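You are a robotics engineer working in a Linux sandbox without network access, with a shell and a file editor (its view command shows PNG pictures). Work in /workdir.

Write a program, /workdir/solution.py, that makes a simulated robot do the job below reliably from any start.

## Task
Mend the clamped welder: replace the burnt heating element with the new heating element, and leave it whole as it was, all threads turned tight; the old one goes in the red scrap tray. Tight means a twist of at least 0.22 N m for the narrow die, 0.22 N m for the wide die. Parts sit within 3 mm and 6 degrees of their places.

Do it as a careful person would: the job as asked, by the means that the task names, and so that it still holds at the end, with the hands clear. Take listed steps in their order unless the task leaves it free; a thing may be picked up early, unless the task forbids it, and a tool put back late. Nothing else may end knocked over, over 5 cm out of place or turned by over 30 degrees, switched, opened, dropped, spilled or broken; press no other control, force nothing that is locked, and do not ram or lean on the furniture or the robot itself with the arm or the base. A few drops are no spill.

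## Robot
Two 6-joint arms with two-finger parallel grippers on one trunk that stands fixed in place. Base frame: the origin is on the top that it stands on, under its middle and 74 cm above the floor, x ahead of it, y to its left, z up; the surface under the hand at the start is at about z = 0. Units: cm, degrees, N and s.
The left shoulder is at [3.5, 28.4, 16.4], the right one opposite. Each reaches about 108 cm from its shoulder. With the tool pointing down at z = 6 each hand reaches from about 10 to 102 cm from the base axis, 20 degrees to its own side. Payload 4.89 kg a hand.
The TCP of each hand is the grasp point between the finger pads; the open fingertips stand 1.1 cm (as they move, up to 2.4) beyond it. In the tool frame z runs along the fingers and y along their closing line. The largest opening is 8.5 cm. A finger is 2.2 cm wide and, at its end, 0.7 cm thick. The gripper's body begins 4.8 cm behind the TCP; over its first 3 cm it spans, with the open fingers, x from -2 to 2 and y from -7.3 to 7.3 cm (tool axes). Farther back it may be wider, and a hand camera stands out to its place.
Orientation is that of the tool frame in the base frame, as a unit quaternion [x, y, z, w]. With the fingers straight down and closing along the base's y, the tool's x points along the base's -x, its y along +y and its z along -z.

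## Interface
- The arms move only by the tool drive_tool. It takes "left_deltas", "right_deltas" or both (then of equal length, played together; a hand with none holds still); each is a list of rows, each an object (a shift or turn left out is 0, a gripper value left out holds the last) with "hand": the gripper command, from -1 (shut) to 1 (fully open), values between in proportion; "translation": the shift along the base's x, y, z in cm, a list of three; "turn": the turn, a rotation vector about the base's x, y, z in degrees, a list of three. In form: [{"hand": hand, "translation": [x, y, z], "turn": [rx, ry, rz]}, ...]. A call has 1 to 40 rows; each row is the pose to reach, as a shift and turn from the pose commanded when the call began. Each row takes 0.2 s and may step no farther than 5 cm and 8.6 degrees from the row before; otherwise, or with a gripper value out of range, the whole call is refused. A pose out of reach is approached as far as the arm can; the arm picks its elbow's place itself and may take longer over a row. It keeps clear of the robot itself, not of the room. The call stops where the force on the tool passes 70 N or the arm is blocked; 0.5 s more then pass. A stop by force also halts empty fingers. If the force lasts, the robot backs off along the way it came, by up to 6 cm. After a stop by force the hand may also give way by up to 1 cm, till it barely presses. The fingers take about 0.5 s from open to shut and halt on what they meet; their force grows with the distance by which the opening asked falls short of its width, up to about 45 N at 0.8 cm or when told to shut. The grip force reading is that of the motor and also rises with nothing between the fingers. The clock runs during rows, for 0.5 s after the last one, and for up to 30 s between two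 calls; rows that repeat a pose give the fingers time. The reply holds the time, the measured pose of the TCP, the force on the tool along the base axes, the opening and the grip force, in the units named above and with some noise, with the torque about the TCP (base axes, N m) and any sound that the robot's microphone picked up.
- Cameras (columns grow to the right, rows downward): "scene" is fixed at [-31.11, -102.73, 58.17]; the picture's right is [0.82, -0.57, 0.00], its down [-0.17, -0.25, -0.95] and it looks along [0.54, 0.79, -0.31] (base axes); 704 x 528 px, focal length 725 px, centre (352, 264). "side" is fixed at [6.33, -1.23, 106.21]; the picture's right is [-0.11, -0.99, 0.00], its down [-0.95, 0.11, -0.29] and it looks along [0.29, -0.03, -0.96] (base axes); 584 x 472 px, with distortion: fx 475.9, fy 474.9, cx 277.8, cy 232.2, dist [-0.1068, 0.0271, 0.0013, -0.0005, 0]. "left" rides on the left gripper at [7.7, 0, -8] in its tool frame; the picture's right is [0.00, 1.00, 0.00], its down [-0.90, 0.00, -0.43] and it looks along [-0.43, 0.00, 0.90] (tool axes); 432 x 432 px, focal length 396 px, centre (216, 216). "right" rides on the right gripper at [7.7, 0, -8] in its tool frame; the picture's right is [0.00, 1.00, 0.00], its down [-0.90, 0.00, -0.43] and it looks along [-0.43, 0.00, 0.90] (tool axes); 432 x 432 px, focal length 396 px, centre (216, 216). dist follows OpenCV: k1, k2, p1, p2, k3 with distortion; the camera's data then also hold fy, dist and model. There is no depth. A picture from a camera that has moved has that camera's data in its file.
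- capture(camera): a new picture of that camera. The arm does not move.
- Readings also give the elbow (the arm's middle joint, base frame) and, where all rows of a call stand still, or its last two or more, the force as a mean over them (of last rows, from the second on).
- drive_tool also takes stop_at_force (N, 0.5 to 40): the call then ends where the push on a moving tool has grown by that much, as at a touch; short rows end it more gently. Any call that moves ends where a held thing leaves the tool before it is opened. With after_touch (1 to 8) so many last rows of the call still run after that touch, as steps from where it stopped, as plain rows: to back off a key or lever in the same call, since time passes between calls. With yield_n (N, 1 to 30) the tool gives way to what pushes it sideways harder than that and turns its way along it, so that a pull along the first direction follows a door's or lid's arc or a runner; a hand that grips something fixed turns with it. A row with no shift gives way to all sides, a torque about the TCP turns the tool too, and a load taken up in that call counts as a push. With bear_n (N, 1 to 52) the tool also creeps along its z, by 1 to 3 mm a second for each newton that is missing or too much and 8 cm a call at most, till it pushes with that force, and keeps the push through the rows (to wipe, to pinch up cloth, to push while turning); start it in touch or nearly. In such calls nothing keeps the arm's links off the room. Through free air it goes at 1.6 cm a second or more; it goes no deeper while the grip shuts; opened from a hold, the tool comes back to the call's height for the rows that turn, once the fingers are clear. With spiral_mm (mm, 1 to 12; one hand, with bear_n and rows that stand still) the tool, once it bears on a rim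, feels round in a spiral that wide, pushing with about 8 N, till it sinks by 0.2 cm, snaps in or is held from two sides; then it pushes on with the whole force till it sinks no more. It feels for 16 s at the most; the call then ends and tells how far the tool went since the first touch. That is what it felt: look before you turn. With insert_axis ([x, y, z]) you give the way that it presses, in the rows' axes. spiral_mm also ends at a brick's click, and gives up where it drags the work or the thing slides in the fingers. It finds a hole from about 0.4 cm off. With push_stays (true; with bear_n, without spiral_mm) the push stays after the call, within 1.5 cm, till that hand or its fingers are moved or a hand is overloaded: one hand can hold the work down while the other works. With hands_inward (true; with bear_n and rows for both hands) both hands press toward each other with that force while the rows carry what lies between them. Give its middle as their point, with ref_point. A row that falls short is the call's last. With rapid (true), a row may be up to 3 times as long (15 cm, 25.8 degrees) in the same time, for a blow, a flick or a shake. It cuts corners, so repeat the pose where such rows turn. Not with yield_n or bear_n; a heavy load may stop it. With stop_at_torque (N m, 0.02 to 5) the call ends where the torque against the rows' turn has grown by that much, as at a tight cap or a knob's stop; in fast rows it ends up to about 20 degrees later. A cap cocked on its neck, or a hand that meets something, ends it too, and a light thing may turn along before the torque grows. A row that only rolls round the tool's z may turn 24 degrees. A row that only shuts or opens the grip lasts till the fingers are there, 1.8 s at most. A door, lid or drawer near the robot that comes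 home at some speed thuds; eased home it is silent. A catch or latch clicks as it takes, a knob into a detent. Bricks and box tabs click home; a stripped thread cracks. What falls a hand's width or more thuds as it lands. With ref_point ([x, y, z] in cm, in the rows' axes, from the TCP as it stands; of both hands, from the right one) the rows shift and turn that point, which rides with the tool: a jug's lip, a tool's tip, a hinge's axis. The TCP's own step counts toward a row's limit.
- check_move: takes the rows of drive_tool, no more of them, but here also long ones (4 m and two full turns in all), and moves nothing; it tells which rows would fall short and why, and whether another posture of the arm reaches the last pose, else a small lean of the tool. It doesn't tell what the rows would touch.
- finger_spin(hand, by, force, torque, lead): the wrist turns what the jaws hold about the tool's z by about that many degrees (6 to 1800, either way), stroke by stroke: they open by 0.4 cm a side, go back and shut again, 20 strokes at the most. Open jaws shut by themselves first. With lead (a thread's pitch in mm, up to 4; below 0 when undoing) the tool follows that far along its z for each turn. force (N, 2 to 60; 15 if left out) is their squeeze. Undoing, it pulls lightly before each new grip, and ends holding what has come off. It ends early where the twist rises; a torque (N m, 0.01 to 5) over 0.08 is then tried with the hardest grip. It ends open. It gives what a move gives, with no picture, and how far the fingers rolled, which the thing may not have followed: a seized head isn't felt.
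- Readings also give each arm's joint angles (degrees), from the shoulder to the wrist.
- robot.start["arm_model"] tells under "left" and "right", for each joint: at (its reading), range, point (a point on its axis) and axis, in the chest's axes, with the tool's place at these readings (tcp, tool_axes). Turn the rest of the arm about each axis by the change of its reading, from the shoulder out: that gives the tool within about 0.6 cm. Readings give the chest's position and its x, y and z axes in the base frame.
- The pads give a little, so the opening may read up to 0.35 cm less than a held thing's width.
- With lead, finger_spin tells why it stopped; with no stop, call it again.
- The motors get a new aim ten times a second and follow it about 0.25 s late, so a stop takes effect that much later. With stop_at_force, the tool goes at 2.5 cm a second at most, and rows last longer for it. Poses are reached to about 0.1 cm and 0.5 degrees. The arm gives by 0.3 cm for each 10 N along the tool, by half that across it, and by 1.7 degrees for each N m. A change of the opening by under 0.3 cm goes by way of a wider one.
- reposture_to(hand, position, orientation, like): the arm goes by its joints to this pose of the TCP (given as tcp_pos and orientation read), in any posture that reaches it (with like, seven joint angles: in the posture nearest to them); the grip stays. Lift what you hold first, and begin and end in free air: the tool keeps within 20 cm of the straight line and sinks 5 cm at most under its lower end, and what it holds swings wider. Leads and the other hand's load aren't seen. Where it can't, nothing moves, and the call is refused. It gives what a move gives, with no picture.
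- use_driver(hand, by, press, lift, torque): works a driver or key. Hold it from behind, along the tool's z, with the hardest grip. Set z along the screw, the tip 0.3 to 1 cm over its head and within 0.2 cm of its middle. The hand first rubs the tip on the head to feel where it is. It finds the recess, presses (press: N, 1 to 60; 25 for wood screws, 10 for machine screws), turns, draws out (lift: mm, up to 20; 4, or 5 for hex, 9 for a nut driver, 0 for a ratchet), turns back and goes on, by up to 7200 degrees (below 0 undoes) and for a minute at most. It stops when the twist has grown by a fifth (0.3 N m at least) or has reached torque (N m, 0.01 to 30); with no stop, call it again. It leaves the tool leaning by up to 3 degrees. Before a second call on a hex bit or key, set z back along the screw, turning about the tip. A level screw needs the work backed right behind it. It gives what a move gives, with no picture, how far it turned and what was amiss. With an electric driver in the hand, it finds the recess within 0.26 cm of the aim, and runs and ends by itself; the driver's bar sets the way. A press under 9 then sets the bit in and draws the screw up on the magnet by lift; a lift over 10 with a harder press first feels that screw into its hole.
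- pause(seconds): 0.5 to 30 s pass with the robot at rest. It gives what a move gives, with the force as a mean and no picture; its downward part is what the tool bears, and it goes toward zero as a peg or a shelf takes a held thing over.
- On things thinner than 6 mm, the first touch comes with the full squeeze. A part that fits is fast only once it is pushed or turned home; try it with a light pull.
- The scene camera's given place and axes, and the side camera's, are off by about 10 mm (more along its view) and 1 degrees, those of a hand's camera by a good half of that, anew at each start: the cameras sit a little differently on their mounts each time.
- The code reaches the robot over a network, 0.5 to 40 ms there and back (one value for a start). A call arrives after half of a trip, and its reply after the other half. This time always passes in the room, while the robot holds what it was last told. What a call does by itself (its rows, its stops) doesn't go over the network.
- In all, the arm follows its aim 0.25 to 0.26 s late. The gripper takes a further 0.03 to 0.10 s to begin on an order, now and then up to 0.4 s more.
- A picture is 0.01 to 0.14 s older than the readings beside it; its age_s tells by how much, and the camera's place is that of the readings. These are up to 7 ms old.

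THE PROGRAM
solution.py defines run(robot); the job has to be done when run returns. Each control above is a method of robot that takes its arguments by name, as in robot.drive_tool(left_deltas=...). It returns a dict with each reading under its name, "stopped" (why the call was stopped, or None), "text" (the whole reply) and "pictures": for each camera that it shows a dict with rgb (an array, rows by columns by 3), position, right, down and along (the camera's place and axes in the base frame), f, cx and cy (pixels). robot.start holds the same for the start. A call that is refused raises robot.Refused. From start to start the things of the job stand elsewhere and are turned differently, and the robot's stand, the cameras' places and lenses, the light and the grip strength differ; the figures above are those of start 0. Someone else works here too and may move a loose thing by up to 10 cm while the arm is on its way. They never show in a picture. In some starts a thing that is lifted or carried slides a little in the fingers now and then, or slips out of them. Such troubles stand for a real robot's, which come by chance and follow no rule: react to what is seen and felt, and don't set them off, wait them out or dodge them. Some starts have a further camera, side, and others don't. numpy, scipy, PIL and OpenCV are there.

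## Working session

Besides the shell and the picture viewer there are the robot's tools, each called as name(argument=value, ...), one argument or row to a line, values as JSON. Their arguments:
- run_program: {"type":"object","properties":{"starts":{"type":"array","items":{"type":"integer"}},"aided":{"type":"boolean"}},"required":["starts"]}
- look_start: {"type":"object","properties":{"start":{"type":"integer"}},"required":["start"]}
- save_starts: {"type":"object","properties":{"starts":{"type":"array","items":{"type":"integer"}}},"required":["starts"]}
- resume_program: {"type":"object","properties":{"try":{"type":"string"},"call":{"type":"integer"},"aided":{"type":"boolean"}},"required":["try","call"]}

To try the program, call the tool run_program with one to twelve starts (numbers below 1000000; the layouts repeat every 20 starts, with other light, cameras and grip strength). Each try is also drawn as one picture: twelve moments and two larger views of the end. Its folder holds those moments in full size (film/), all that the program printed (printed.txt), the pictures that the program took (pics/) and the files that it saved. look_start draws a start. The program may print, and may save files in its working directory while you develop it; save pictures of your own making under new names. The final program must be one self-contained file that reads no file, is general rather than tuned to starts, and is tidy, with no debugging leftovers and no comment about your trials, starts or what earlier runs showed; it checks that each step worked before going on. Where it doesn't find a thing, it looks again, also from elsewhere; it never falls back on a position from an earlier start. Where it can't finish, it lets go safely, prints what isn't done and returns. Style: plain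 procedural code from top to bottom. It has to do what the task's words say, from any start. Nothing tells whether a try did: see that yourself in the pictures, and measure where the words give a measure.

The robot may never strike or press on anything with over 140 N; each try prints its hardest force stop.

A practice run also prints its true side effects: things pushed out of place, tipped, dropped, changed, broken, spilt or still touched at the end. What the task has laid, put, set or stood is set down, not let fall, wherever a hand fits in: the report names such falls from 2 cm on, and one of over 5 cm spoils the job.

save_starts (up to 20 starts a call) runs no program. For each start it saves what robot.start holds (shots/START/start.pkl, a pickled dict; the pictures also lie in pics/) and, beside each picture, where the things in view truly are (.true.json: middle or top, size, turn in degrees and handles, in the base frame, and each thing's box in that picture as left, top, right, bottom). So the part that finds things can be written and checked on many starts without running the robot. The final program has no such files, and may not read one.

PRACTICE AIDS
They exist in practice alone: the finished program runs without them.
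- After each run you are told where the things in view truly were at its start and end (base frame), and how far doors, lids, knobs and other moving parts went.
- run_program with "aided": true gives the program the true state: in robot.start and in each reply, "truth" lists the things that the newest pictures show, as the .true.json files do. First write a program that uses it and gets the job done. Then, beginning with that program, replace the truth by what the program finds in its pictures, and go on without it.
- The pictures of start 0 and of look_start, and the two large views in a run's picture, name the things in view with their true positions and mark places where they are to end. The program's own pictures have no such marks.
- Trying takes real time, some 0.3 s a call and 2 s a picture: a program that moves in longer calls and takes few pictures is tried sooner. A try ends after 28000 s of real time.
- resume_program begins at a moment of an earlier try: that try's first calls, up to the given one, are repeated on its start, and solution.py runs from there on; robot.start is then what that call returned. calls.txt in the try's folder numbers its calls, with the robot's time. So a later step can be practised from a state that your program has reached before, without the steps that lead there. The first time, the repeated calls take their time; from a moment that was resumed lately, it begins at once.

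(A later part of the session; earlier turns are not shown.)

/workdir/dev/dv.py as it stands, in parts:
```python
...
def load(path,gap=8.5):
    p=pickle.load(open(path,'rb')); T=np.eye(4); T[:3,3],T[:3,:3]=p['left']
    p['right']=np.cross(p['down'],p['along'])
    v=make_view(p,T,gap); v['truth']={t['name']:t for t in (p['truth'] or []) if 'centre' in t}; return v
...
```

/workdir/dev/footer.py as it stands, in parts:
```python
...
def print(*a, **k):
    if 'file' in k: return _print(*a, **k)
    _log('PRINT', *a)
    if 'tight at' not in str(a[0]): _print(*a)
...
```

```bash
cd /workdir && cat src/50_finding.py
```

```text
# ---------------------------------------------------------------- finding things

COARSE = [8, 8, 6, 6, 4, 4, 4, 3, 3, 3, 2, 2, 1.5, 1, 1]
FINE = [4, 4, 3, 3, 2, 2, 1.5, 1, 1]
LEVEL = [1, 1, 0.1, 0.5, 0.5, 5]
LOOSE = [2, 2, 2, 15, 10, 10]
SURVEY = [(34, 32), (34, 9), (34, -14)]
FARTHER = [(48, 34), (24, 40), (22, 16), (48, 8), (24, -8), (48, -20)]
SURE, PLAUSIBLE = 0.55, 0.38


def snap(job):
    return make_view(job.robot.capture(camera="left")["pictures"]["left"], job.tool, job.gap)


def look(job, point, distance, yaw=0.0, lean=25.0):
    """A picture of a point from this distance; at a lean of 25 the camera looks straight down."""
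    tool = upright(0, 0, 0, yaw) @ frame(turn=(0, lean, 0)) @ TOOL_DOWN
    tool[:3, 3] = np.array(point) - carry(tool @ job.camera_in_tool, (0, 0, distance))
    travel(job, tool)
    drive(job, [{"translation": [0, 0, 0]}])
    return snap(job)


def best_fit(job, shape, starts, views, spread, reaches, screens=()):
    fits = [fit(shape, start, views, job.mount, spread, reaches, screens=screens) for start in starts]
    pose, _, score = max(fits, key=lambda found: found[2])
    return pose, score


def find_welder(job):
    """Finds the welder and, from pictures all round it, how the camera really sits on the hand."""
    for spots in (SURVEY, FARTHER):
        surveyed = [look(job, (x, y, 0), 50) for x, y in spots]
        job.survey += surveyed
        starts = [start for view, spot in zip(surveyed, spots)
                  for start in search(WELDER, np.eye(4), view, job.mount, spot, 3, 2, cells=400)]
        fits = [fit(WELDER, start, surveyed, job.mount, [2, 2, 1, 0.01, 0.01, 3], COARSE, 0.3) for start in starts]
        rough, _, score = max(fits, key=lambda found: found[2])
        if score < PLAUSIBLE:
            continue
        views = [look(job, carry(rough, (x, 0, 5)), 25, yaw, lean)
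                 for x, yaw, lean in [(8, 0, 25), (-3, 0, 0), (0, 90, 0), (6, 45, 20), (5, -90, 0),
                                      (2, -160, 15), (-2, -90, -15), (7, -90, 25)]]
        spread = [2, 2, 0.5, 0.01, 0.01, 3]
        pose, mount, _ = fit(WELDER, rough, views + surveyed, job.mount, spread, [20, 20, 16, 16, 12, 12] + COARSE, 0.6)
        pose, mount, score = fit(WELDER, pose, views + surveyed, mount, spread, FINE, 0.6)
        if score > SURE:
            job.welder, job.mount, job.table = pose, mount, pose[2, 3]
            return
    raise Setback("the welder wasn't found")


def seat_of(job, name):
    return job.welder @ PARTS[name].seat


def screens_for(job, name):
    """The solids that may hide part of a thing: the welder and the other parts."""
    others = [posed(PARTS[other].shape, pose) for other, pose in job.places.items() if other not in (name, SCRAP)]
    return joined(posed(BODY, job.welder), *others)["solids"]


def looks_burnt(job, pose, view):
    """Whether the element lying at this pose is much darker than the picture round it."""
    ridge = [(x, y, 0.6) for x in np.arange(-7, 7, 0.5) for y in (-1.7, 1.7)]
    pixels = project(view, inverse(view["camera"] @ job.mount) @ pose, ridge)
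    columns, rows = pixels[in_picture(view, pixels)].round().astype(int).T
    grey = view["rgb"].mean(2)
    return len(rows) > 0 and np.median(grey[rows, columns]) < 0.6 * np.median(grey)


def facing_like(name, pose, model):
    """Of the poses that look the same for this thing, the one nearest in yaw to model."""
    symmetry = PARTS[name].symmetry
    turn = yaw_of(inverse(pose) @ model)
    return pose @ upright(0, 0, 0, symmetry * round(turn / symmetry) if symmetry else turn)


def recognise(job, name, views, middle):
    """The best pose of a loose thing in these views, and its score."""
    thing = PARTS[name]
    element = thing.shape is ELEMENT
    yaw_step = 360 if not thing.symmetry else 3 if thing.size[0] > 10 else 6
    rest = frame((0, 0, job.table + 0.7 * element))
    variants = [(-0.7, 0), (0.7, 0), (0, 15), (0, -15)] if element else [(0, 0)]
    spread = LEVEL if name == SCRAP else LOOSE
    screens = screens_for(job, name)
    best, best_score = None, 0.0
    for place in search(thing.shape, rest, views[0], job.mount, middle, yaw_step, 4):
        ray = views[0]["camera"][:3, 3] - place[:3, 3]
        starts = [frame(ray * rise / ray[2]) @ place @ frame(turn=(tilt, 0, 0)) for rise, tilt in variants]
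        pose, score = best_fit(job, thing.shape, starts, views, spread, COARSE, screens)
        if score > best_score and not (element and looks_burnt(job, pose, views[0]) != (name == BURNT)):
            best, best_score = pose, score
    return best, best_score


def locate(job, name):
    """Finds a loose thing: first where it last was, then from high over the rest of the table."""
    def from_near(guess):
        for _ in range(3):
            middle = (*guess[:2, 3], job.table + 1)
            views = [look(job, middle, 36, 0, 25), look(job, middle, 32, 0, 0)]
            guess, score = recognise(job, name, views, middle)
            if score < PLAUSIBLE or np.linalg.norm(guess[:2, 3] - middle[:2]) < 5:
                break
        return score, guess, views

    found = [from_near(job.places[name])] if name in job.places else []
    for x, y in SURVEY + FARTHER:
        if any(score > SURE for score, _, _ in found):
            break
        guess, score = recognise(job, name, [look(job, (x, y, job.table), 50)], (x, y))
        if score > PLAUSIBLE and guess[0, 3] < job.welder[0, 3] + 25:
            found.append(from_near(guess))
    score, pose, views = max(found, key=lambda entry: entry[0], default=(0, None, None))
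    if score < PLAUSIBLE:
        raise Setback(f"the {name} wasn't found")
    job.places[name] = facing_like(name, pose, job.places.get(name, job.welder))
    job.views[name] = views


def note_from_survey(job, name):
    """Notes where a thing lies if the first pictures show it."""
    found = [recognise(job, name, [view], view["camera"][:2, 3]) for view in job.survey]
    pose, score = max(found, key=lambda entry: entry[1])
    if score > PLAUSIBLE:
        job.places[name] = facing_like(name, pose, job.welder)


def confirm(job, name, pose, view, earlier=()):
    """Checks in a close picture that a thing lies at about this pose, and returns its exact pose."""
    spread = [0.5, 0.5, 0.5, 5, 5, 3] if earlier else LEVEL
    screens = screens_for(job, name)
    starts = [pose @ frame((x, y, 0)) for x, y in [(0, 0), (0.3, 0), (-0.3, 0), (0, 0.3), (0, -0.3)]]
    found, score = best_fit(job, PARTS[name].shape, starts, [view, *earlier], spread, COARSE, screens)
    if earlier:
        score = best_fit(job, PARTS[name].shape, [found], [view], LEVEL, FINE[4:], screens)[1]
    if score < PLAUSIBLE or apart(found, pose)[0] > 1.0:
        raise Setback(f"the {name} isn't where it was")
    return facing_like(name, found, pose)


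def measure_in_hand(job):
    """Measures how the held part sits in the fingers, where it can slide and swing between the pads."""
    name, expected = job.held, job.tool @ job.in_hand
    view = snap(job)
    spread = [0.5, 0.1, 0.5, 0.3, 3, 0.3]
    pose, score = best_fit(job, PARTS[name].shape, [expected], [view], spread, COARSE)
    starts = [job.tool @ frame((x, 0, z), (0, swing, 0)) @ job.in_hand
              for x, z, swing in [(-0.4, 0, 0), (0.4, 0, 0), (0, -0.4, 0), (0, 0.4, 0), (0, 0.8, 0),
                                  (0, 0, -6), (0, 0, 6), (0, 0, -14), (0, 0, 14)]]
    slid, slid_score = best_fit(job, PARTS[name].shape, starts, [view], spread, [12, 12] + COARSE)
    if slid_score > score + 0.03:
        pose, score = slid, slid_score
    if score < 0.3:
        raise Setback(f"the {name} has shifted in the fingers")
    job.in_hand = inverse(job.tool) @ facing_like(name, pose, expected)


MAP_CELLS, MAP_CELL = 220, 0.5


def map_table(job):
    """Marks, on a grid in the welder's frame, where the first pictures show the colour of the bare table."""
    grid = level_grid((0, 0), MAP_CELLS, MAP_CELL, 0.0)
    layers = [resample(dict(view, rgb=cv2.blur(view["rgb"], (5, 5))), job.mount, carry(job.welder, grid))
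              for view in job.survey]
    colours, seen = map(np.array, zip(*layers))
    hues = colours / (colours.sum(3, keepdims=True) + 10.0)
    beside_welder = seen & (np.abs(grid[..., 1]) > 6) & (np.abs(grid[..., 1]) < 13)
    covered = seen & (np.linalg.norm(hues - np.median(hues[beside_welder], axis=0), axis=3) > 0.018)
    job.bare = seen.any(0) & ~ndimage.binary_opening(covered.any(0), np.ones((2, 2)))


def free_spot(job, name, avoid=()):
    """The nearest place on the bare table with room for a part and for the hand round it."""
    grid = level_grid((0, 0), MAP_CELLS, MAP_CELL, 0.0)
    points = carry(job.welder, grid)

    def beside(pose, length, width):
        local = np.abs(carry(inverse(pose), points))
        return (local[..., 0] < length / 2) & (local[..., 1] < width / 2)

    def room(free, length, width):
        return ndimage.minimum_filter(free, (int(width / MAP_CELL) | 1, int(length / MAP_CELL) | 1), mode="constant")

    length, width, _ = PARTS[name].size
    empty = job.bare.copy()
    for other, pose in [*job.places.items(), *job.spots.items()]:
        if other != name:
            empty &= ~beside(pose, *PARTS[other].size[:2])
    for pose in avoid:
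        empty &= ~beside(pose, length, width)
    fits = room(empty & ~beside(job.welder @ frame((10.5, 0, 0)), 39, 10), length + 5, 13.5)
    fits &= (points[..., 0] > 15) & (points[..., 0] < job.welder[0, 3] + 20) & (np.abs(grid[..., 0]) < 45)
    spots = grid[fits]
    spots = spots[np.argsort(np.linalg.norm(spots - PARTS[name].seat[:3, 3] + (0, 12, 0), axis=1))]
    while len(spots):
        pose = job.welder @ frame(spots[0])
        if reachable(job, pose @ usual_grip(name)):
            return pose
        spots = spots[np.linalg.norm(spots - spots[0], axis=1) > 4]
    raise Setback(f"there is no room for the {name} on the table")
```

```bash
cd /workdir && cat src/60_job.py; cat dev/footer.py dev/build.sh
```

```text
# ---------------------------------------------------------------- handling the parts

STROKE = 2 * 164
THREAD_PITCH = 0.125
STROKE_RISE = THREAD_PITCH * STROKE / 360
TIGHT = 0.40
TRIES = 6


def usual_grip(name):
    """The tool's pose in the part's frame for the grip that fits it: across its width, from above."""
    x, tips = PARTS[name].grip
    return frame((x, 0, tips + tip_reach(PARTS[name].size[1]))) @ TOOL_DOWN


def hand_clearance(job, tool, opening, width):
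    """The least room between the fingers, open or shut, and the table or the welder."""
    points = carry(tool, joined(fingers(opening, 0), fingers(width, 0))["edges"][:, 0])
    return min(points[:, 2].min() - job.table, clearance(points, posed(BODY, job.welder)["solids"]).min())


def choose_grip(job, name):
    """A grip on a loose part that has room and hasn't failed: its name, the tool in the part's frame, the width."""
    width = PARTS[name].size[1]
    grips = [("usual", raised(usual_grip(name), rise), width) for rise in (0, 0.25, 0.5)]
    if PARTS[name].shape is ELEMENT:
        grips += [(f"faces {turn}", upright(FLANGE, 0, 0.9 + tip_reach(0), turn) @ TOOL_DOWN, 0.56) for turn in (90, -90)]
    usable = []
    for kind, grip, across in grips:
        tool = job.places[name] @ grip
        if hand_clearance(job, tool, across + 1.2, across) > 0.08 and abs(wrist_angle(tool)) < WRIST_RANGE:
            usable.append((kind, grip, across))
    if not usable:
        raise Setback(f"there is no room to grip the {name}")
    return min(usable, key=lambda entry: job.blocked.count((name, entry[0])))


def is_seated(job, name, distance=0.25, angle=3.0):
    seat = seat_of(job, name)
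    off, turn = apart(facing_like(name, job.places[name], seat), seat)
    return off < distance and turn < angle


def on_stud(job, name):
    off = carry(inverse(seat_of(job, name)), job.places[name][:3, 3])
    return name in (NARROW, WIDE) and np.linalg.norm(off[:2]) < 0.4 and off[2] < 1.2


def at_wrist(tool, angle):
    """The same tool pose, rolled so that the wrist stands at this angle."""
    return tool @ upright(0, 0, 0, wrist_angle(tool) - angle)


def regrip_die(job, name, tool, wrist):
    """Lets the die go, rolls the wrist to an end of its range and grips it again."""
    width = PARTS[name].size[1]
    open_to(job, width + 1.2)
    roll(job, wrist - job.wrist)
    settle(job, at_wrist(tool, wrist_angle(job.tool)))
    shut_on(job, name, width, inverse(usual_grip(name)))


def unscrew(job, name):
    """Turns a die off its stud, stroke by stroke, until it follows a light pull."""
    tool = job.places[name] @ usual_grip(name)
    for stroke in range(14):
        regrip_die(job, name, raised(tool, stroke * STROKE_RISE), -STROKE / 2)
        roll(job, STROKE, STROKE_RISE)
        if not feel(job, (0, 0, 1.2), 10, 0.15):
            job.strokes[name] = max(job.strokes.get(name, 0), stroke + 1)
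            return
    raise Setback(f"the {name} doesn't come off")


def pick(job, name):
    """Grips a part where it lies and lifts it free.  Returns whether the grip is the usual one."""
    fitted = is_seated(job, name, 0.4, 4) or on_stud(job, name)
    kind, grip, width = ("usual", usual_grip(name), PARTS[name].size[1]) if fitted else choose_grip(job, name)
    open_to(job, WIDEST)
    travel(job, job.places[name] @ grip @ frame((0, 0, -6)))
    seen = confirm(job, name, job.places[name], snap(job), job.views.pop(name, ()))
    if fitted:
        seen = at_height(seat_of(job, name), job.places[name][2, 3])
    job.places[name] = seen
    tool = seen @ grip

    open_to(job, width + 1.3)
    depth = PARTS[name].size[2] - grip[2, 3] + 2.4 + 0.8
    settle(job, tool @ frame((0, 0, -depth)))
    if feel(job, tool[:3, 3] - job.tool[:3, 3], 8, 0.4) and apart(job.tool, tool)[0] > 0.4:
        job.blocked.append((name, kind))
        raise Setback(f"something is in the way of the fingers at the {name}")
    if on_stud(job, name):
        unscrew(job, name)
    else:
        settle(job, tool)
        shut_on(job, name, width, inverse(job.tool) @ seen)
        job.in_hand = frame((0, -job.in_hand[1, 3] + inverse(grip)[1, 3], 0)) @ job.in_hand
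    if feel(job, (0, 0, PARTS[name].clear + 0.5), 35, 0.4):
        raise Setback(f"the {name} doesn't come free")
    return kind == "usual"


def release(job):
    name = job.held
    open_to(job, job.held_width + 1.1)
    go(job, raised(job.tool, PARTS[name].size[2] + 3))


def set_down(job, place):
    """Carries the held part over a place and lowers it until it stands there."""
    name = job.held
    travel(job, raised(place, 4) @ inverse(job.in_hand))
    measure_in_hand(job)
    go(job, raised(place, 3.5) @ inverse(job.in_hand))
    touched = feel(job, (0, 0, -2.8), 4, 0.4) or feel(job, (0, 0, -1.5), 3, 0.1)
    if not touched or job.places[name][2, 3] > place[2, 3] + 0.5:
        return False
    job.places[name] = at_height(upright(*job.places[name][:3, 3], yaw_of(job.places[name])), place[2, 3])
    release(job)
    return True


def park(job):
    """Sets the held part down on a free spot of the table."""
    name, tried = job.held, []
    while len(tried) < 3:
        tried.append(job.spots.pop(name) if name in job.spots else free_spot(job, name, tried))
        if set_down(job, tried[-1]):
            return
    raise Setback(f"the {name} can't be set down")


def scrap(job):
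    """Lays the held element into the tray and checks that it lies there."""
    name = job.held
    for _ in range(3):
        place = raised(facing_like(SCRAP, job.places[SCRAP], job.welder), TRAY_FLOOR)
        travel(job, raised(place, CARRY_HEIGHT) @ inverse(job.in_hand))
        try:
            place = raised(confirm(job, SCRAP, raised(place, -TRAY_FLOOR), snap(job)), TRAY_FLOOR)
        except Setback:
            locate(job, SCRAP)
            continue
        if set_down(job, place):
            return
    raise Setback(f"the {name} doesn't go into the tray")


def hover(job, place, nudge):
    """Brings the held part just over its place, allowing for how it sits in the fingers."""
    name = job.held
    above = raised(place, PARTS[name].clear) @ frame((*nudge, 0))
    travel(job, raised(above, 2) @ inverse(job.in_hand))
    measure_in_hand(job)
    settle(job, above @ inverse(job.in_hand))


NUDGES = [(0, 0), (0, 0), (-0.1, 0), (0.1, 0), (0, 0.08), (0, -0.08), (-0.2, 0), (0.2, 0)]


def fit_part(job):
    """Lowers the held part into its seat, and checks there that it sits right."""
    name = job.held
    thing, seat = PARTS[name], seat_of(job, name)
    for nudge in NUDGES:
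        hover(job, seat, nudge)
        feel(job, (0, 0, 0.5 - thing.clear), thing.push, 0.2) or feel(job, (0, 0, -1.2), thing.push, 0.1)
        if job.places[name][2, 3] < seat[2, 3] + 0.2:
            break
    else:
        raise Setback(f"the {name} doesn't go into its seat")
    release(job)
    job.places[name] = confirm(job, name, seat, snap(job))
    if not is_seated(job, name):
        raise Setback(f"the {name} doesn't sit right")


def twist(job):
    """The torque with which the hand turns a die on."""
    return job.reply["left_wrist_torque"][2]


def screw_on(job):
    """Starts the held die on its stud, runs it down and turns it tight."""
    name = job.held
    seat = seat_of(job, name)
    start = at_wrist(seat @ usual_grip(name), STROKE / 2) @ inverse(usual_grip(name))
    for nudge in NUDGES:
        hover(job, start, nudge)
        if np.linalg.norm(job.in_hand[:2, 3]) > 0.2 or tilt_of(job.in_hand @ TOOL_DOWN) > 3:
            raise Setback(f"the {name} sits askew in the fingers")
        feel(job, (0, 0, -1.4), 5, 0.1)
        height = job.places[name][2, 3]
        drive(job, [{"translation": [0, 0, -0.15]}])
        roll(job, -STROKE, -STROKE_RISE)
        if feel(job, (0, 0, 1.0), 10, 0.1):
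            break
    else:
        raise Setback(f"the {name} doesn't take the thread")

    tool = at_height(seat, height) @ usual_grip(name)
    for stroke in range(1, 14):
        regrip_die(job, name, raised(tool, -stroke * STROKE_RISE), STROKE / 2)
        if stroke < job.strokes[name] - 1:
            ran = roll(job, -STROKE, -STROKE_RISE, stop_at_torque=0.2)
        else:
            ran = roll(job, 40 - STROKE, -STROKE_RISE, step=8, stop_at_torque=0.12)
        while not ran and twist(job) < TIGHT and job.wrist > 2 - WRIST_RANGE:
            drive(job, [{"turn": [0, 0, -2.5]}] * 2)
        if twist(job) >= TIGHT:
            break
    else:
        raise Setback(f"the {name} doesn't get tight")
    print(f"{name}: tight at {twist(job):.2f} N m")
    release(job)
    job.places[name] = seat


def let_go(job):
    """Empties the hand safely and lifts it."""
    if job.held:
        try:
            if on_stud(job, job.held) or is_seated(job, job.held, 0.6, 6):
                release(job)
            else:
                park(job)
        except Setback:
            if job.held:
                feel(job, (0, 0, job.table - job.tool[2, 3]), 5, 0.4)
                open_to(job, WIDEST)
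    open_to(job, max(job.gap, 3))
    drive(job, [{"translation": [0, 0, 2 * (i + 1)]} for i in range(3)])


def move_part(job, name, put):
    """Picks a part and puts it with the given step; after a setback it looks for the part and tries anew."""
    lost = name not in job.places
    for _ in range(TRIES):
        try:
            if lost:
                locate(job, name)
            if not pick(job, name):
                park(job)
                lost = False
                continue
            put(job)
            return
        except Setback as setback:
            print(f"setback: {setback}")
            let_go(job)
            lost = True
    raise Setback(f"too many setbacks with the {name}")


# ---------------------------------------------------------------- the job

def prepare(job):
    stow_right_arm(job)
    find_welder(job)
    map_table(job)
    for name in (NARROW, WIDE, GUARD, UPPER, PORCELAIN, BURNT):
        job.places[name] = seat_of(job, name)
    for name in (SCRAP, NEW):
        note_from_survey(job, name)
    for name in (UPPER, GUARD, PORCELAIN, WIDE, NARROW):
        job.spots[name] = free_spot(job, name)


def discard_burnt(job):
    locate(job, SCRAP)
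    move_part(job, BURNT, scrap)


def insert_new(job):
    locate(job, NEW)
    move_part(job, NEW, fit_part)


def run(robot):
    job = SimpleNamespace(robot=robot, held=None, held_width=0.0, in_hand=np.eye(4), mount=np.eye(4),
                          welder=None, table=0.0, bare=None, survey=[], places={}, spots={}, views={}, blocked=[], strokes={})
    read(job, robot.start)
    job.camera_in_tool = inverse(job.tool) @ make_view(robot.start["pictures"]["left"], job.tool, job.gap)["camera"]

    steps = [("find the welder", prepare, ())]
    steps += [(f"take off the {name}", move_part, (name, park)) for name in (NARROW, WIDE, GUARD, UPPER, PORCELAIN)]
    steps += [(f"put the {BURNT} in the tray", discard_burnt, ()), (f"fit the {NEW}", insert_new, ())]
    steps += [(f"fit the {name}", move_part, (name, fit_part)) for name in (PORCELAIN, UPPER, GUARD)]
    steps += [(f"screw on the {name}", move_part, (name, screw_on)) for name in (WIDE, NARROW)]
    for number, (title, step, arguments) in enumerate(steps):
        try:
            step(job, *arguments)
        except (Setback, robot.Refused) as setback:
            print(f"Stopped: {setback}. Not done: " + "; ".join(title for title, _, _ in steps[number:]) + ".")
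            let_go(job)
            return
    go(job, raised(job.tool, 12))
    print("The welder is mended.")


# ---- development logging
import pickle as _pk, time as _time, traceback as _tb
_L = open('log.txt', 'w'); _REC = []; _S = dict(n=0, truth={}, clock=0)
np.set_printoptions(precision=2, suppress=True, linewidth=220)
def _log(*a): print('%4d %6.1f' % (_S['n'], _S['clock']), *a, file=_L, flush=True)
_print = print
def print(*a, **k):
    if 'file' in k: return _print(*a, **k)
    _log('PRINT', *a)
    if 'tight at' not in str(a[0]): _print(*a)
def _ps(p): return '%s y%.1f t%.1f' % (p[:3, 3], yaw_of(p), tilt_of(p))
def _tr(name):
    t = _S['truth'].get('red scrap tray' if name == SCRAP else name)
    return t and 'T %s y%s t%s z%s' % (t['centre'], t['yaw'], t['tilt'], t['foot_top_z'])
class _Proxy:
    def __init__(s, r): s.r = r; s.start = r.start; s.Refused = r.Refused
    def __getattr__(s, k):
        def f(**a):
            _S['n'] += 1
            r = getattr(s.r, k)(**a); _S['clock'] = r.get('clock', _S['clock'])
            if k == 'capture': _S['truth'] = {t['name']: t for t in r.get('truth') or [] if 'centre' in t}
            if k == 'check_move': _log('check', r['text'][:160].replace('\n', ' '))
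            if k == 'drive_tool':
                rows = a.get('left_deltas') or [{}]; h = [l for l in r['text'].split('\n') if l.startswith('heard')]
                _log('  .', len(rows), {q: np.round(v, 2).tolist() for q, v in rows[-1].items()}, {q: v for q, v in a.items() if 'deltas' not in q}, r['left_tcp_pos'], 'F', r['left_ft_force'], 'T', r['left_wrist_torque'], 'g', r['left_finger_gap'], r['left_finger_force'], 'j', r['left_joint angles'][-1], (r['stopped'] or '')[:90], *h)
            return r
        return f
def _wrap(name, after):
    g = globals()[name]
    def f(*a, **k):
        try: out = g(*a, **k)
        except Setback as e: _log(name, 'RAISED', e); raise
        after(out, *a, **k); return out
    globals()[name] = f
def _snap(v, job):
    v['n'] = _S['n']; import inspect
    _REC.append(dict(n=_S['n'], tool=job.tool, gap=job.gap, held=job.held, in_hand=job.in_hand, truth=_S['truth'], mount=job.mount, welder=job.welder, places=dict(job.places), stack=[f.function for f in inspect.stack(0)[2:12] if f.function != 'f']))
    _pk.dump(_REC, open('rec.pkl', 'wb'))
_wrap('snap', _snap)
_wrap('best_fit', lambda o, job, sh, st, vs, *a: _log('    fit', len(st), [v['n'] for v in vs], _ps(o[0]), '%.2f' % o[1]))
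_wrap('find_welder', lambda o, job: _log('WELDER', _ps(job.welder), job.mount[:3, 3], turn_of(job.mount), _tr(UPPER)))
_wrap('confirm', lambda o, job, name, pose, *a: _log('CONFIRM', name, _ps(o), 'd', (inverse(pose) @ o)[:3, 3], _tr(name)))
_wrap('locate', lambda o, job, name: _log('LOCATE', name, _ps(job.places[name]), _tr(name)))
_wrap('recognise', lambda o, job, name, *a: _log('RECOG', name, o[0] is not None and _ps(o[0]), '%.2f' % o[1]))
def _inh(o, job):
    d = usual_grip(job.held) @ job.in_hand
    _log('INHAND', job.held, d[:3, 3], turn_of(d), _ps(job.tool @ job.in_hand), _tr(job.held))
_wrap('measure_in_hand', _inh)
_wrap('free_spot', lambda o, job, name, *a: _log('SPOT', name, _ps(o)))
_wrap('choose_grip', lambda o, job, name: _log('GRIP', name, o[0], o[1][:3, 3]))
_wrap('feel', lambda o, job, *a: job.held and _log('FEEL', job.held, o, _ps(job.places[job.held]), 'seat', (inverse(seat_of(job, job.held)) @ job.places[job.held])[:3, 3]))
_wrap('move_part', lambda o, job, name, put: _log('DONE', name, put.__name__))
_run = run
def run(robot):
    try: _run(_Proxy(robot))
    except Exception: _log(_tb.format_exc()); _print('CRASH', _tb.format_exc()[-300:])
    _print('t=%.0f' % _S['clock'])
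#!/bin/bash
# dev/build.sh [final | extra.py]
cd /workdir; cat src/*.py > solution.py
if [ "$1" != final ]; then cat dev/footer.py $1 >> solution.py; fi
python3 -m py_compile solution.py && wc -l solution.py
```

```bash
cd /workdir && ls runs | tail -8; ls runs/018_start0 runs/018_start0/pics | head -80; cat dev/arm.py dev/dv.py; grep -v '   \. ' runs/018_start0/log.txt | grep -v '    fit' | cut -c1-200
```

```text
016_start35
016_start36
016_start37
016_start38
016_start39
017_start0
017_start27
018_start0
runs/018_start0:
calls.txt
film
film.png
log.txt
pics
printed.txt
rec.pkl
solution.py

runs/018_start0/pics:
000_left.json
000_left.png
000_right.json
000_right.png
000_scene.json
000_scene.png
000_side.json
000_side.png
005_left.json
005_left.png
008_left.json
008_left.png
012_left.json
012_left.png
016_left.json
016_left.png
019_left.json
019_left.png
023_left.json
023_left.png
026_left.json
026_left.png
031_left.json
031_left.png
035_left.json
035_left.png
039_left.json
039_left.png
042_left.json
042_left.png
050_left.json
050_left.png
146_left.json
146_left.png
155_left.json
155_left.png
246_left.json
246_left.png
255_left.json
255_left.png
267_left.json
267_left.png
275_left.json
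275_left.png
290_left.json
290_left.png
299_left.json
299_left.png
315_left.json
315_left.png
325_left.json
325_left.png
import pickle,numpy as np
from scipy.spatial.transform import Rotation as Rot
from scipy.optimize import least_squares
np.set_printoptions(precision=1,suppress=True)
s=pickle.load(open('/workdir/shots/0/start.pkl','rb')); M=s['arm_model']['left']; Z=np.array(s['chest position'])
def fk(q):
    T=np.eye(4); pts=[]
    for i in range(7):
        p=np.array(M['point'][i]); a=np.array(M['axis'][i]); pts.append(T[:3,:3]@p+T[:3,3]+Z)
        R=Rot.from_rotvec(a*np.radians(q[i]-M['at'][i])).as_matrix(); A=np.eye(4); A[:3,:3]=R; A[:3,3]=p-R@p; T=T@A
    return T[:3,:3]@M['tcp']+T[:3,3]+Z, T[:3,:3]@np.array(M['tool_axes']).T, pts
def ik(p,R):
    def r(q): a,b,_=fk(q); return np.r_[a-p,Rot.from_matrix(b@R.T).as_rotvec()*30,q[2]]
    return least_squares(r,M['at']).x
if __name__=='__main__':
    D=np.diag([-1.,1,-1]); Ry=lambda a:Rot.from_euler('y',a,degrees=True).as_matrix()
    for p,l in [((23.15,21.6,26.2),0),((31.9,21.4,26.5),25),((37.5,32,39.5),25),((37.5,24,39.5),25),((16.7,0.9,12),0),((28.7,14,12),0),((18.7,14,12),0),((18.7,14,3),0),((30,38,12),0),((21,21.5,26),25),((25,40,39),25)]:
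        q=ik(np.array(p),Ry(l)@D); print(p,l,q,'elbow',fk(q)[2][3],'wrist',fk(q)[2][4])
import pickle,glob,sys,time
for _f in ['src/10_geometry.py','src/20_shapes.py','src/30_vision.py']: exec(open('/workdir/'+_f).read())
np.set_printoptions(precision=2,suppress=True,linewidth=200)
def load(path,gap=8.5):
    p=pickle.load(open(path,'rb')); T=np.eye(4); T[:3,3],T[:3,:3]=p['left']
    p['right']=np.cross(p['down'],p['along'])
    v=make_view(p,T,gap); v['truth']={t['name']:t for t in (p['truth'] or []) if 'centre' in t}; return v
def overlay(v,items,mount,sc=2,crop=None):
    im=cv2.resize(v['rgb'][:,:,::-1],None,fx=sc,fy=sc,interpolation=cv2.INTER_CUBIC)
    for shape,pose in items:
        P,px,n,off,m=match_edges(shape,pose,v,mount,1.0)
        for q,w in zip(px,m):
            c=((q+0.5)*sc-0.5)
            cv2.circle(im,(int(c[0]*16),int(c[1]*16)),14,(0,255,0) if w>0.5 else (255,0,255),-1,cv2.LINE_AA,4)
    return im
def sheet(ims,cols,out='/workdir/dev/v1.png'):
    ims=list(ims)
    H=max(i.shape[0] for i in ims); W=max(i.shape[1] for i in ims)
    ims=[cv2.copyMakeBorder(i,0,H-i.shape[0],0,W-i.shape[1],0) for i in ims]
    while len(ims)%cols: ims.append(np.zeros_like(ims[0]))
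    cv2.imwrite(out,np.vstack([np.hstack(ims[r:r+cols]) for r in range(0,len(ims),cols)]))
RUNS=sorted(glob.glob('/workdir/runs/01[56]_*'))
def true_welder(v):
    c=v['truth']['upper half plate']['centre']; return upright(c[0],c[1],0,-90)
  35   52.1 WELDER [38.2  -3.08  0.01] y-90.0 t0.0 [ 0.44 -0.1  -0.86] [0.32 0.07 0.04] T [38.2, -3.0, 4.8] y-90.0 t0 z[4.2, 5.4]
  35   52.1 RECOG scrap tray [28.69 21.47 -0.13] y89.9 t0.8 0.76
  35   52.1 RECOG scrap tray [28.74 21.42 -0.07] y-90.5 t0.5 0.58
  35   52.1 RECOG scrap tray [37.8  -6.72  0.04] y-89.8 t0.1 0.40
  35   52.1 RECOG new heating element [35.34 23.77 -1.67] y-88.6 t12.2 0.41
  35   52.1 RECOG new heating element [35.36 24.69 -0.27] y87.5 t3.8 0.36
  35   52.1 RECOG new heating element [47.08 -4.4   0.85] y-86.6 t2.8 0.75
  36   52.1 check every row is in reach
  36   52.1 SPOT upper half plate [26.2  -3.58  0.01] y-90.0 t0.0
  37   52.1 check every row is in reach
  37   52.1 SPOT terminal guard [ 26.2  -17.08   0.01] y-90.0 t0.0
  38   52.1 check every row is in reach
  38   52.1 SPOT porcelain bridge [ 26.21 -22.58   0.01] y-90.0 t0.0
  39   52.1 check every row is in reach
  39   52.1 SPOT wide die [16.7  -7.09  0.  ] y-90.0 t0.0
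  40   52.1 check every row is in reach
  40   52.1 SPOT narrow die [16.69  0.91  0.  ] y-90.0 t0.0
  42   66.2 CONFIRM narrow die [38.19  0.92  5.39] y-90.0 t0.1 d [ 0.01 -0.   -0.02] T [38.2, 1.0, 6.9] y-90.0 t0 z[5.4, 8.3]
  59   87.2 FEEL narrow die True [38.16  1.03  5.48] y127.4 t0.0 seat [-0.11 -0.03  0.07]
  71  104.1 FEEL narrow die True [38.21  0.99  5.66] y126.3 t0.4 seat [-0.07  0.02  0.25]
  80  118.4 FEEL narrow die True [38.24  0.98  5.74] y126.6 t0.1 seat [-0.06  0.04  0.33]
  88  131.8 FEEL narrow die True [38.24  0.95  5.9 ] y126.8 t0.2 seat [-0.03  0.04  0.49]
 100  148.2 FEEL narrow die True [38.23  0.96  5.98] y126.5 t0.1 seat [-0.04  0.03  0.57]
 106  159.7 FEEL narrow die True [38.16  1.04  6.19] y126.8 t0.5 seat [-0.12 -0.03  0.78]
 117  177.1 FEEL narrow die False [38.17  0.94  7.48] y127.0 t0.1 seat [-0.02 -0.03  2.07]
 118  178.6 FEEL narrow die False [38.27  0.91  9.38] y127.0 t0.1 seat [0.01 0.07 3.97]
 121  187.7 INHAND narrow die [ 0.11 -0.03 -0.01] [-0.   -0.73  0.  ] [16.66  0.85  3.88] y-90.0 t0.7 T [16.7, 0.9, 5.2] y-173.0 t0 z[3.8, 6.7]
 123  190.8 FEEL narrow die False [16.71  0.96  0.89] y-90.0 t0.1 seat [ -0.05 -21.48  -4.52]
 124  193.2 FEEL narrow die True [16.6   0.89  0.14] y-90.0 t0.1 seat [  0.02 -21.59  -5.27]
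 126  195.3 DONE narrow die park
 129  199.3 CONFIRM wide die [38.21 -7.05  5.45] y-90.0 t0.1 d [-0.03  0.01  0.05] T [38.2, -7.0, 7.2] y-90.0 t0 z[5.4, 8.9]
 145  219.9 FEEL wide die True [38.2  -6.96  5.6 ] y120.7 t0.4 seat [-0.12  0.    0.2 ]
 157  236.9 FEEL wide die True [38.27 -7.08  5.67] y120.7 t0.5 seat [-0.    0.07  0.27]
 166  251.0 FEEL wide die True [38.23 -7.04  5.77] y120.7 t0.3 seat [-0.04  0.04  0.37]
 172  262.4 FEEL wide die True [38.16 -6.94  5.88] y120.9 t0.1 seat [-0.14 -0.03  0.48]
 184  279.5 FEEL wide die True [38.24 -7.04  6.02] y120.5 t0.5 seat [-0.04  0.05  0.62]
 196  297.0 FEEL wide die True [38.22 -7.04  6.08] y120.0 t0.0 seat [-0.04  0.02  0.68]
 208  314.7 FEEL wide die False [38.22 -6.96  7.36] y120.0 t0.4 seat [-0.12  0.02  1.96]
 209  316.2 FEEL wide die False [38.08 -7.14  9.36] y120.0 t0.3 seat [ 0.07 -0.12  3.96]
 212  325.3 INHAND wide die [ 0.14 -0.02 -0.05] [ 0.1  -0.53 -0.  ] [16.61 -7.19  3.96] y-90.2 t0.6 T [16.6, -7.1, 5.7] y-167.0 t0 z[3.9, 7.5]
 214  328.6 FEEL wide die False [16.89 -7.05  0.71] y-89.7 t0.2 seat [ -0.04 -21.31  -4.69]
 215  330.9 FEEL wide die True [16.84 -7.    0.01] y-89.7 t0.2 seat [ -0.09 -21.36  -5.39]
 217  332.9 DONE wide die park
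 220  336.4 CONFIRM terminal guard [ 38.16 -14.23   2.51] y-89.8 t0.2 d [ 0.05 -0.04 -0.1 ] T [38.2, -14.1, 4.4] y-90.0 t0 z[2.6, 6.3]
 229  348.9 FEEL terminal guard False [ 38.18 -14.1    7.25] y-90.0 t0.0 seat [-0.08 -0.02  4.64]
 231  351.3 INHAND terminal guard [ 0.13  0.   -0.17] [0.16 0.29 0.13] [ 26.2  -17.34   3.99] y-89.9 t0.5 T [26.2, -17.1, 5.9] y-90.0 t0 z[4.0, 7.7]
 233  354.5 FEEL terminal guard False [ 26.18 -16.93   0.61] y-90.0 t0.1 seat [  2.75 -12.03  -2.  ]
 234  356.8 FEEL terminal guard True [ 26.17 -16.92  -0.02] y-90.0 t0.1 seat [  2.74 -12.04  -2.63]
 236  358.9 DONE terminal guard park
 239  362.1 CONFIRM upper half plate [38.19 -3.06  4.25] y-90.0 t0.0 d [-0.01 -0.    0.04] T [38.2, -3.0, 4.8] y-90.0 t0 z[4.2, 5.4]
 251  376.3 FEEL upper half plate False [38.12 -3.07  7.41] y-90.0 t0.0 seat [-0.01 -0.08  3.2 ]
 253  378.6 INHAND upper half plate [ 0.05 -0.04  0.01] [-0.22  0.14  0.04] [26.08 -3.6   3.95] y-90.1 t0.1 T [26.1, -3.5, 4.5] y-90.0 t0 z[3.9, 5.1]
 255  381.8 FEEL upper half plate False [26.27 -3.55  0.7 ] y-89.6 t0.1 seat [  0.46 -11.93  -3.51]
 256  384.1 FEEL upper half plate True [26.36 -3.54  0.06] y-89.6 t0.1 seat [  0.45 -11.84  -4.15]
 258  386.2 DONE upper half plate park
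 261  389.4 CONFIRM porcelain bridge [ 38.18 -14.29   4.5 ] y-90.1 t0.0 d [ 0.01 -0.02 -0.  ] T [38.2, -14.2, 5.1] y-90.0 t0 z[4.5, 5.7]
 275  404.8 FEEL porcelain bridge False [ 38.23 -14.19   6.51] y-90.0 t0.1 seat [-0.09  0.03  2.  ]
 277  407.3 INHAND porcelain bridge [ 0.02 -0.02 -0.05] [0.14 0.13 0.12] [ 26.16 -22.83   3.81] y-90.0 t0.1 T [26.2, -22.7, 4.4] y-90.0 t0 z[3.8, 5.0]
 279  410.5 FEEL porcelain bridge False [ 26.19 -22.4    0.74] y-90.0 t0.1 seat [  8.11 -12.02  -3.77]
 280  413.2 FEEL porcelain bridge True [ 26.24 -22.45  -0.05] y-90.0 t0.1 seat [  8.16 -11.97  -4.56]
 282  415.3 DONE porcelain bridge park
 287  423.9 locate RAISED the arm was stopped on its way
 287  423.9 PRINT Stopped: the arm was stopped on its way. Not done: put the burnt heating element in the tray; fit the new heating element; fit the porcelain bridge; fit the upper half plate; fit the
```

```bash
cd /workdir; ls shots | head -30; cat shots/20/pics/000_scene.true.json 2>/dev/null | head -c 3000
```

```text
0
1
10
11
12
13
14
15
16
17
18
19
2
3
4
5
6
7
8
9
```

View /workdir/runs/018_start0/film.png

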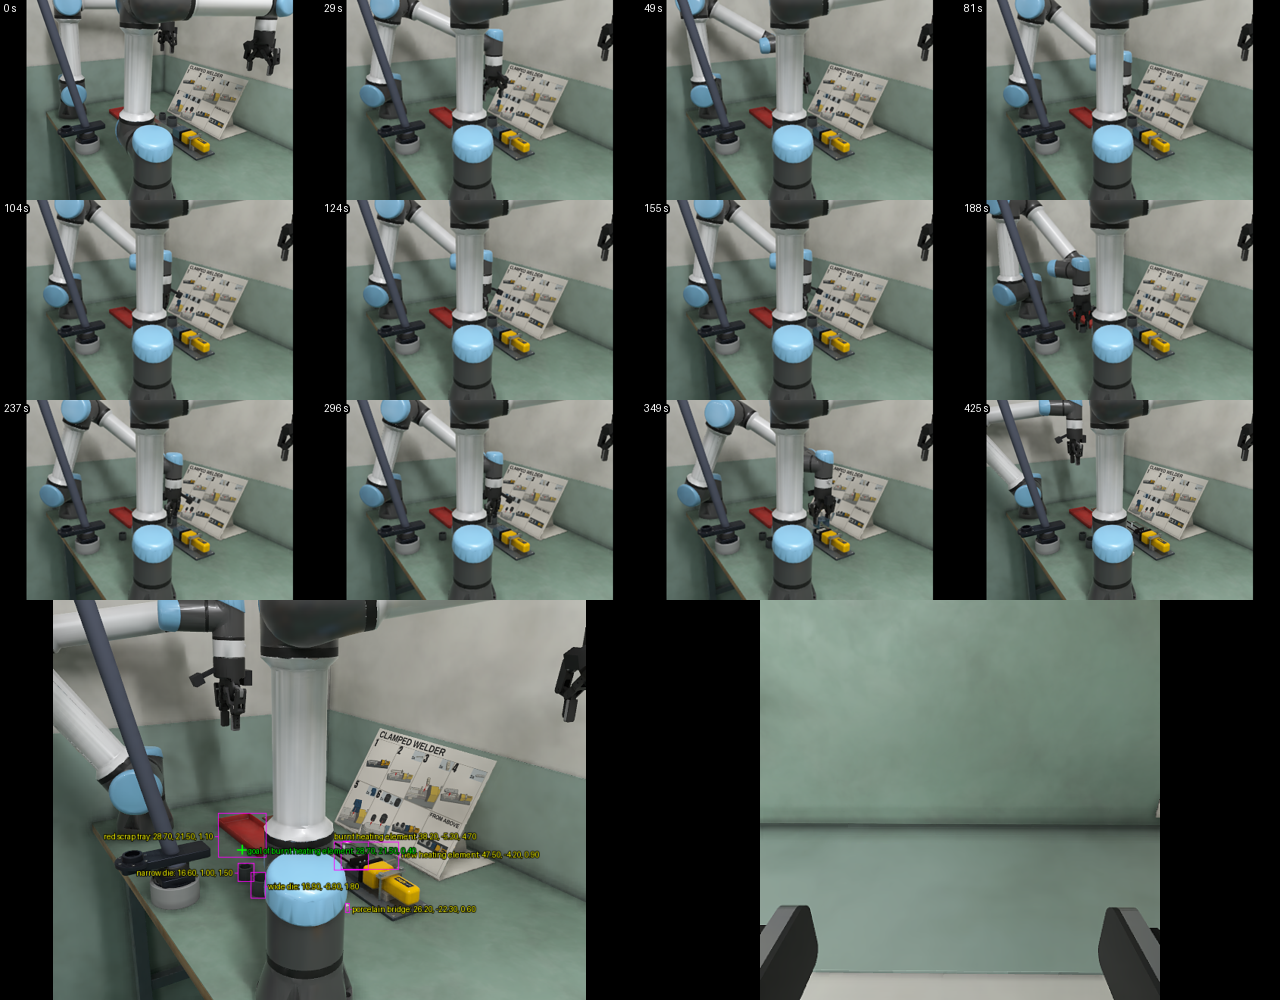

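```bash
cd /workdir && tail -8 runs/018_start0/log.txt | cut -c1-330; python3 dev/arm.py; python3 - <<'E'
import pickle,numpy as np
for k in range(20):
    s=pickle.load(open(f'/workdir/shots/{k}/start.pkl','rb'))
    print(k,s['left_tcp_pos'],s['right_tcp_pos'],s['chest position'],s['left_joint angles'],s['left_elbow'], list(s['pictures']))
print(s['arm_model']['left'])
E
```

```text
 282  415.3 DONE porcelain bridge park
 283  420.3   . 22 {'translation': [5.69, 44.24, 19.92], 'turn': [19.77, 19.59, 88.57]} {} [31.9, 21.45, 26.55] F [-0.1, -0.2, -0.2] T [0.0, 0.0, -0.01] g 5.49 0.0 j 9.8 
 284  421.2   . 2 {'translation': [0.0, -0.0, 0.0], 'turn': [0.0, 0.0, 0.0]} {} [31.89, 21.42, 26.55] F [-0.2, 0.8, -0.2] T [0.0, 0.01, 0.02] g 5.49 0.0 j 9.9 
 285  422.0   . 1 {'translation': [0, 0, 0]} {} [31.89, 21.42, 26.55] F [0.2, -0.5, 0.8] T [-0.03, 0.0, 0.01] g 5.49 0.1 j 9.9 
 287  423.9   . 8 {'translation': [-9.31, 0.14, -4.67], 'turn': [0.23, -25.07, -0.23]} {} [23.15, 21.61, 26.21] F [0.6, 0.5, 0.1] T [0.0, -0.01, -0.01] g 5.49 0.1 j 19.7 stopped in row 7 (left hand): the arm was blocked (forearm on something outside); the comm
 287  423.9 locate RAISED the arm was stopped on its way
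 287  423.9 PRINT Stopped: the arm was stopped on its way. Not done: put the burnt heating element in the tray; fit the new heating element; fit the porcelain bridge; fit the upper half plate; fit the terminal guard; screw on the wide die; screw on the narrow die.
 288  425.0   . 3 {'translation': [0, 0, 6]} {} [23.16, 21.63, 32.14] F [-0.1, 0.3, 0.7] T [-0.01, -0.01, 0.01] g 5.49 0.0 j 19.7 
(23.15, 21.6, 26.2) 0 [ 19.8 -38.   -0.  127.3  89.3  90.   19.8] elbow [-18.9  50.2  49.9] wrist [18.  36.9 50.4]
(31.9, 21.4, 26.5) 25 [ 10.9 -11.6   0.  109.6  73.4  85.4   9.9] elbow [-2.5 42.9 58. ] wrist [35.6 35.6 52.6]
(37.5, 32, 39.5) 25 [-4.7 -9.2  0.  88.5 54.3 92.  -4.3] elbow [-0.7 40.7 58.4] wrist [37.6 43.9 65.6]
(37.5, 24, 39.5) 25 [ 6.2 -5.7  0.  85.5 54.9 87.4  5.6] elbow [ 1.7 41.8 58.7] wrist [40.1 37.6 65.6]
(16.7, 0.9, 12) 0 [ 57.   -2.3  -0.  127.6 125.3  90.   57. ] elbow [ 4.5 43.  58.9] wrist [21.9 16.2 36.2]
(28.7, 14, 12) 0 [ 29.2 -12.5   0.  136.1 123.6  90.   29.2] elbow [-2.4 45.9 57.9] wrist [26.2 30.  36.2]
(18.7, 14, 12) 0 [ 39.8 -22.7  -0.  142.4 119.7  90.   39.8] elbow [-7.  51.9 55.6] wrist [19.1 30.2 36.2]
(18.7, 14, 3) 0 [ 39.8  -8.1   0.  151.  142.9  90.   39.8] elbow [ 1.  45.3 58.5] wrist [19.1 30.2 27.2]
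(30, 38, 12) 0 [-24.  -38.6   0.  148.6 110.   90.  -24. ] elbow [-18.   30.6  49.6] wrist [15.7 45.5 36.2]
(21, 21.5, 26) 25 [ 14.8 -26.   -0.  119.7  69.5  83.8  13.4] elbow [-12.2  46.1  54.6] wrist [25.6 36.1 52. ]
(25, 40, 39) 25 [-23.3 -29.1  -0.  102.3  50.   99.6 -21.3] elbow [-12.7  33.2  53.5] wrist [21.8 48.  64.9]
0 [52.5, 19.75, 35.38] [57.99, -35.75, 34.93] [0.01, 0.0, 16.4] [10.5, 0.8, 0.0, 88.2, 89.0, 90.0, 10.5] [6.23, 41.22, 58.88] ['scene', 'right', 'left', 'side']
1 [50.34, 24.79, 32.65] [52.81, -18.94, 37.0] [0.01, 0.01, 16.42] [4.8, -4.8, 0.0, 97.5, 92.8, 90.0, 4.8] [2.25, 41.77, 58.79] ['scene', 'right', 'left', 'side']
2 [51.97, 21.15, 32.85] [51.91, -21.29, 34.13] [0.0, -0.01, 16.38] [9.0, -0.7, 0.0, 93.3, 92.7, 90.0, 9.0] [5.38, 41.26, 58.99] ['scene', 'right', 'left', 'side']
3 [56.27, 38.05, 31.36] [54.15, -14.7, 32.1] [-0.0, 0.0, 16.4] [-10.9, -0.6, 0.0, 95.5, 94.9, 90.0, -10.9] [5.83, 41.31, 58.89] ['scene', 'right', 'left', 'side']
4 [52.74, 19.12, 29.35] [59.69, -22.74, 27.17] [-0.0, -0.01, 16.4] [11.1, 2.0, 0.0, 95.8, 97.8, 90.0, 11.1] [7.53, 40.82, 58.95] ['scene', 'right', 'left', 'side']
5 [55.78, 42.93, 37.43] [55.54, -7.82, 28.81] [0.0, -0.0, 16.39] [-16.7, -1.5, 0.0, 87.5, 86.0, 90.0, -16.7] [5.21, 40.97, 58.85] ['scene', 'right', 'left', 'side']
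6 [54.36, 47.59, 33.27] [46.77, -8.21, 34.3] [0.01, -0.01, 16.39] [-22.6, -3.2, 0.0, 95.2, 92.0, 90.0, -22.6] [3.93, 40.51, 58.92] ['scene', 'right', 'left', 'side']
7 [54.51, 33.08, 28.42] [57.84, -18.89, 35.35] [0.0, 0.02, 16.38] [-5.4, -1.7, 0.0, 100.8, 99.1, 90.0, -5.4] [4.67, 41.27, 58.77] ['scene', 'right', 'left', 'side']
8 [47.28, 39.63, 29.3] [54.29, -14.19, 37.09] [0.01, 0.0, 16.4] [-15.7, -13.4, 0.0, 109.7, 96.2, 90.0, -15.7] [-3.09, 38.91, 57.77] ['scene', 'right', 'left', 'side']
9 [50.95, 23.45, 35.5] [54.29, -14.14, 35.66] [0.01, -0.0, 16.38] [6.4, -3.3, 0.0, 92.0, 88.7, 90.0, 6.4] [3.46, 41.59, 58.89] ['scene', 'right', 'left', 'side']
10 [49.15, 34.64, 36.44] [53.19, -17.78, 32.36] [-0.0, -0.01, 16.4] [-8.2, -10.1, 0.0, 96.6, 86.5, 90.0, -8.2] [-1.25, 40.25, 58.12] ['scene', 'right', 'left', 'side']
11 [57.32, 24.93, 27.67] [53.15, -17.96, 28.48] [0.01, -0.0, 16.41] [4.1, 5.1, 0.0, 95.0, 100.1, 90.0, 4.1] [9.53, 40.96, 58.58] ['scene', 'right', 'left', 'side']
12 [59.17, 22.24, 34.11] [52.37, -20.14, 31.13] [-0.02, 0.0, 16.39] [6.7, 8.0, 0.0, 82.3, 90.3, 90.0, 6.7] [11.73, 40.69, 58.61] ['scene', 'right', 'left', 'side']
13 [53.48, 44.25, 28.47] [55.59, -7.35, 36.71] [0.0, 0.02, 16.41] [-19.1, -4.2, 0.0, 103.1, 99.0, 90.0, -19.1] [3.13, 40.3, 58.86] ['scene', 'right', 'left', 'side']
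14 [56.35, 24.04, 27.12] [53.26, -17.6, 26.56] [-0.01, 0.0, 16.4] [5.1, 4.4, 0.0, 96.6, 101.0, 90.0, 5.1] [9.45, 41.16, 58.9] ['scene', 'right', 'left', 'side']
15 [50.71, 24.0, 29.89] [52.5, -19.69, 33.33] [-0.0, 0.02, 16.38] [5.8, -3.5, 0.0, 100.5, 96.9, 90.0, 5.8] [3.35, 41.83, 58.92] ['scene', 'right', 'left', 'side']
16 [50.91, 39.23, 31.0] [55.52, -7.96, 36.64] [0.02, -0.01, 16.4] [-13.8, -8.3, 0.0, 103.1, 94.8, 90.0, -13.8] [0.28, 39.93, 58.4] ['scene', 'right', 'left', 'side']
17 [46.76, 31.02, 34.89] [55.48, -8.32, 26.6] [0.0, -0.01, 16.4] [-3.5, -12.5, 0.0, 100.7, 88.2, 90.0, -3.5] [-3.06, 40.64, 57.66] ['scene', 'right', 'left', 'side']
18 [53.74, 29.19, 28.73] [56.97, -19.38, 27.97] [0.01, 0.0, 16.4] [-0.7, -1.6, 0.0, 100.3, 98.7, 90.0, -0.8] [4.85, 41.47, 58.96] ['scene', 'right', 'left', 'side']
19 [48.82, 27.65, 30.6] [54.28, -14.19, 35.14] [-0.01, -0.01, 16.4] [1.2, -8.0, 0.0, 103.4, 95.4, 90.0, 1.2] [-0.05, 41.41, 58.56] ['scene', 'right', 'left', 'side']
{'at': [1.24, -8.0, 0.0, 103.38, 95.39, 90.0, 1.24], 'range': [[-170.0, 170.0], [-95.0, 112.0], [0.0, 0.0], [2.0, 164.0], [-66.0, 273.0], [-170.0, 170.0], [-175.0, 175.0]], 'point': [[6.0, 42.0, 0.0], [5.7, 28.2, 0.0], [5.7, 28.2, 0.0], [0.07, 41.43, 42.09], [39.09, 40.58, 38.41], [38.81, 27.89, 38.41], [48.81, 27.67, 28.41]], 'axis': [[0.0, 0.0, -1.0], [0.0216, 0.9998, 0.0], [0.0, 0.0, 0.0], [0.0216, 0.9998, 0.0], [-0.0216, -0.9998, 0.0], [0.9998, -0.0216, 0.0001], [-0.0001, 0.0001, 1.0]], 'slides': [False, False, False, False, False, False, False], 'tcp': [48.81, 27.67, 14.21], 'tool_axes': [[-1.0, 0.0, -0.0001], [0.0, 1.0, -0.0001], [0.0001, -0.0001, -1.0]]}
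```

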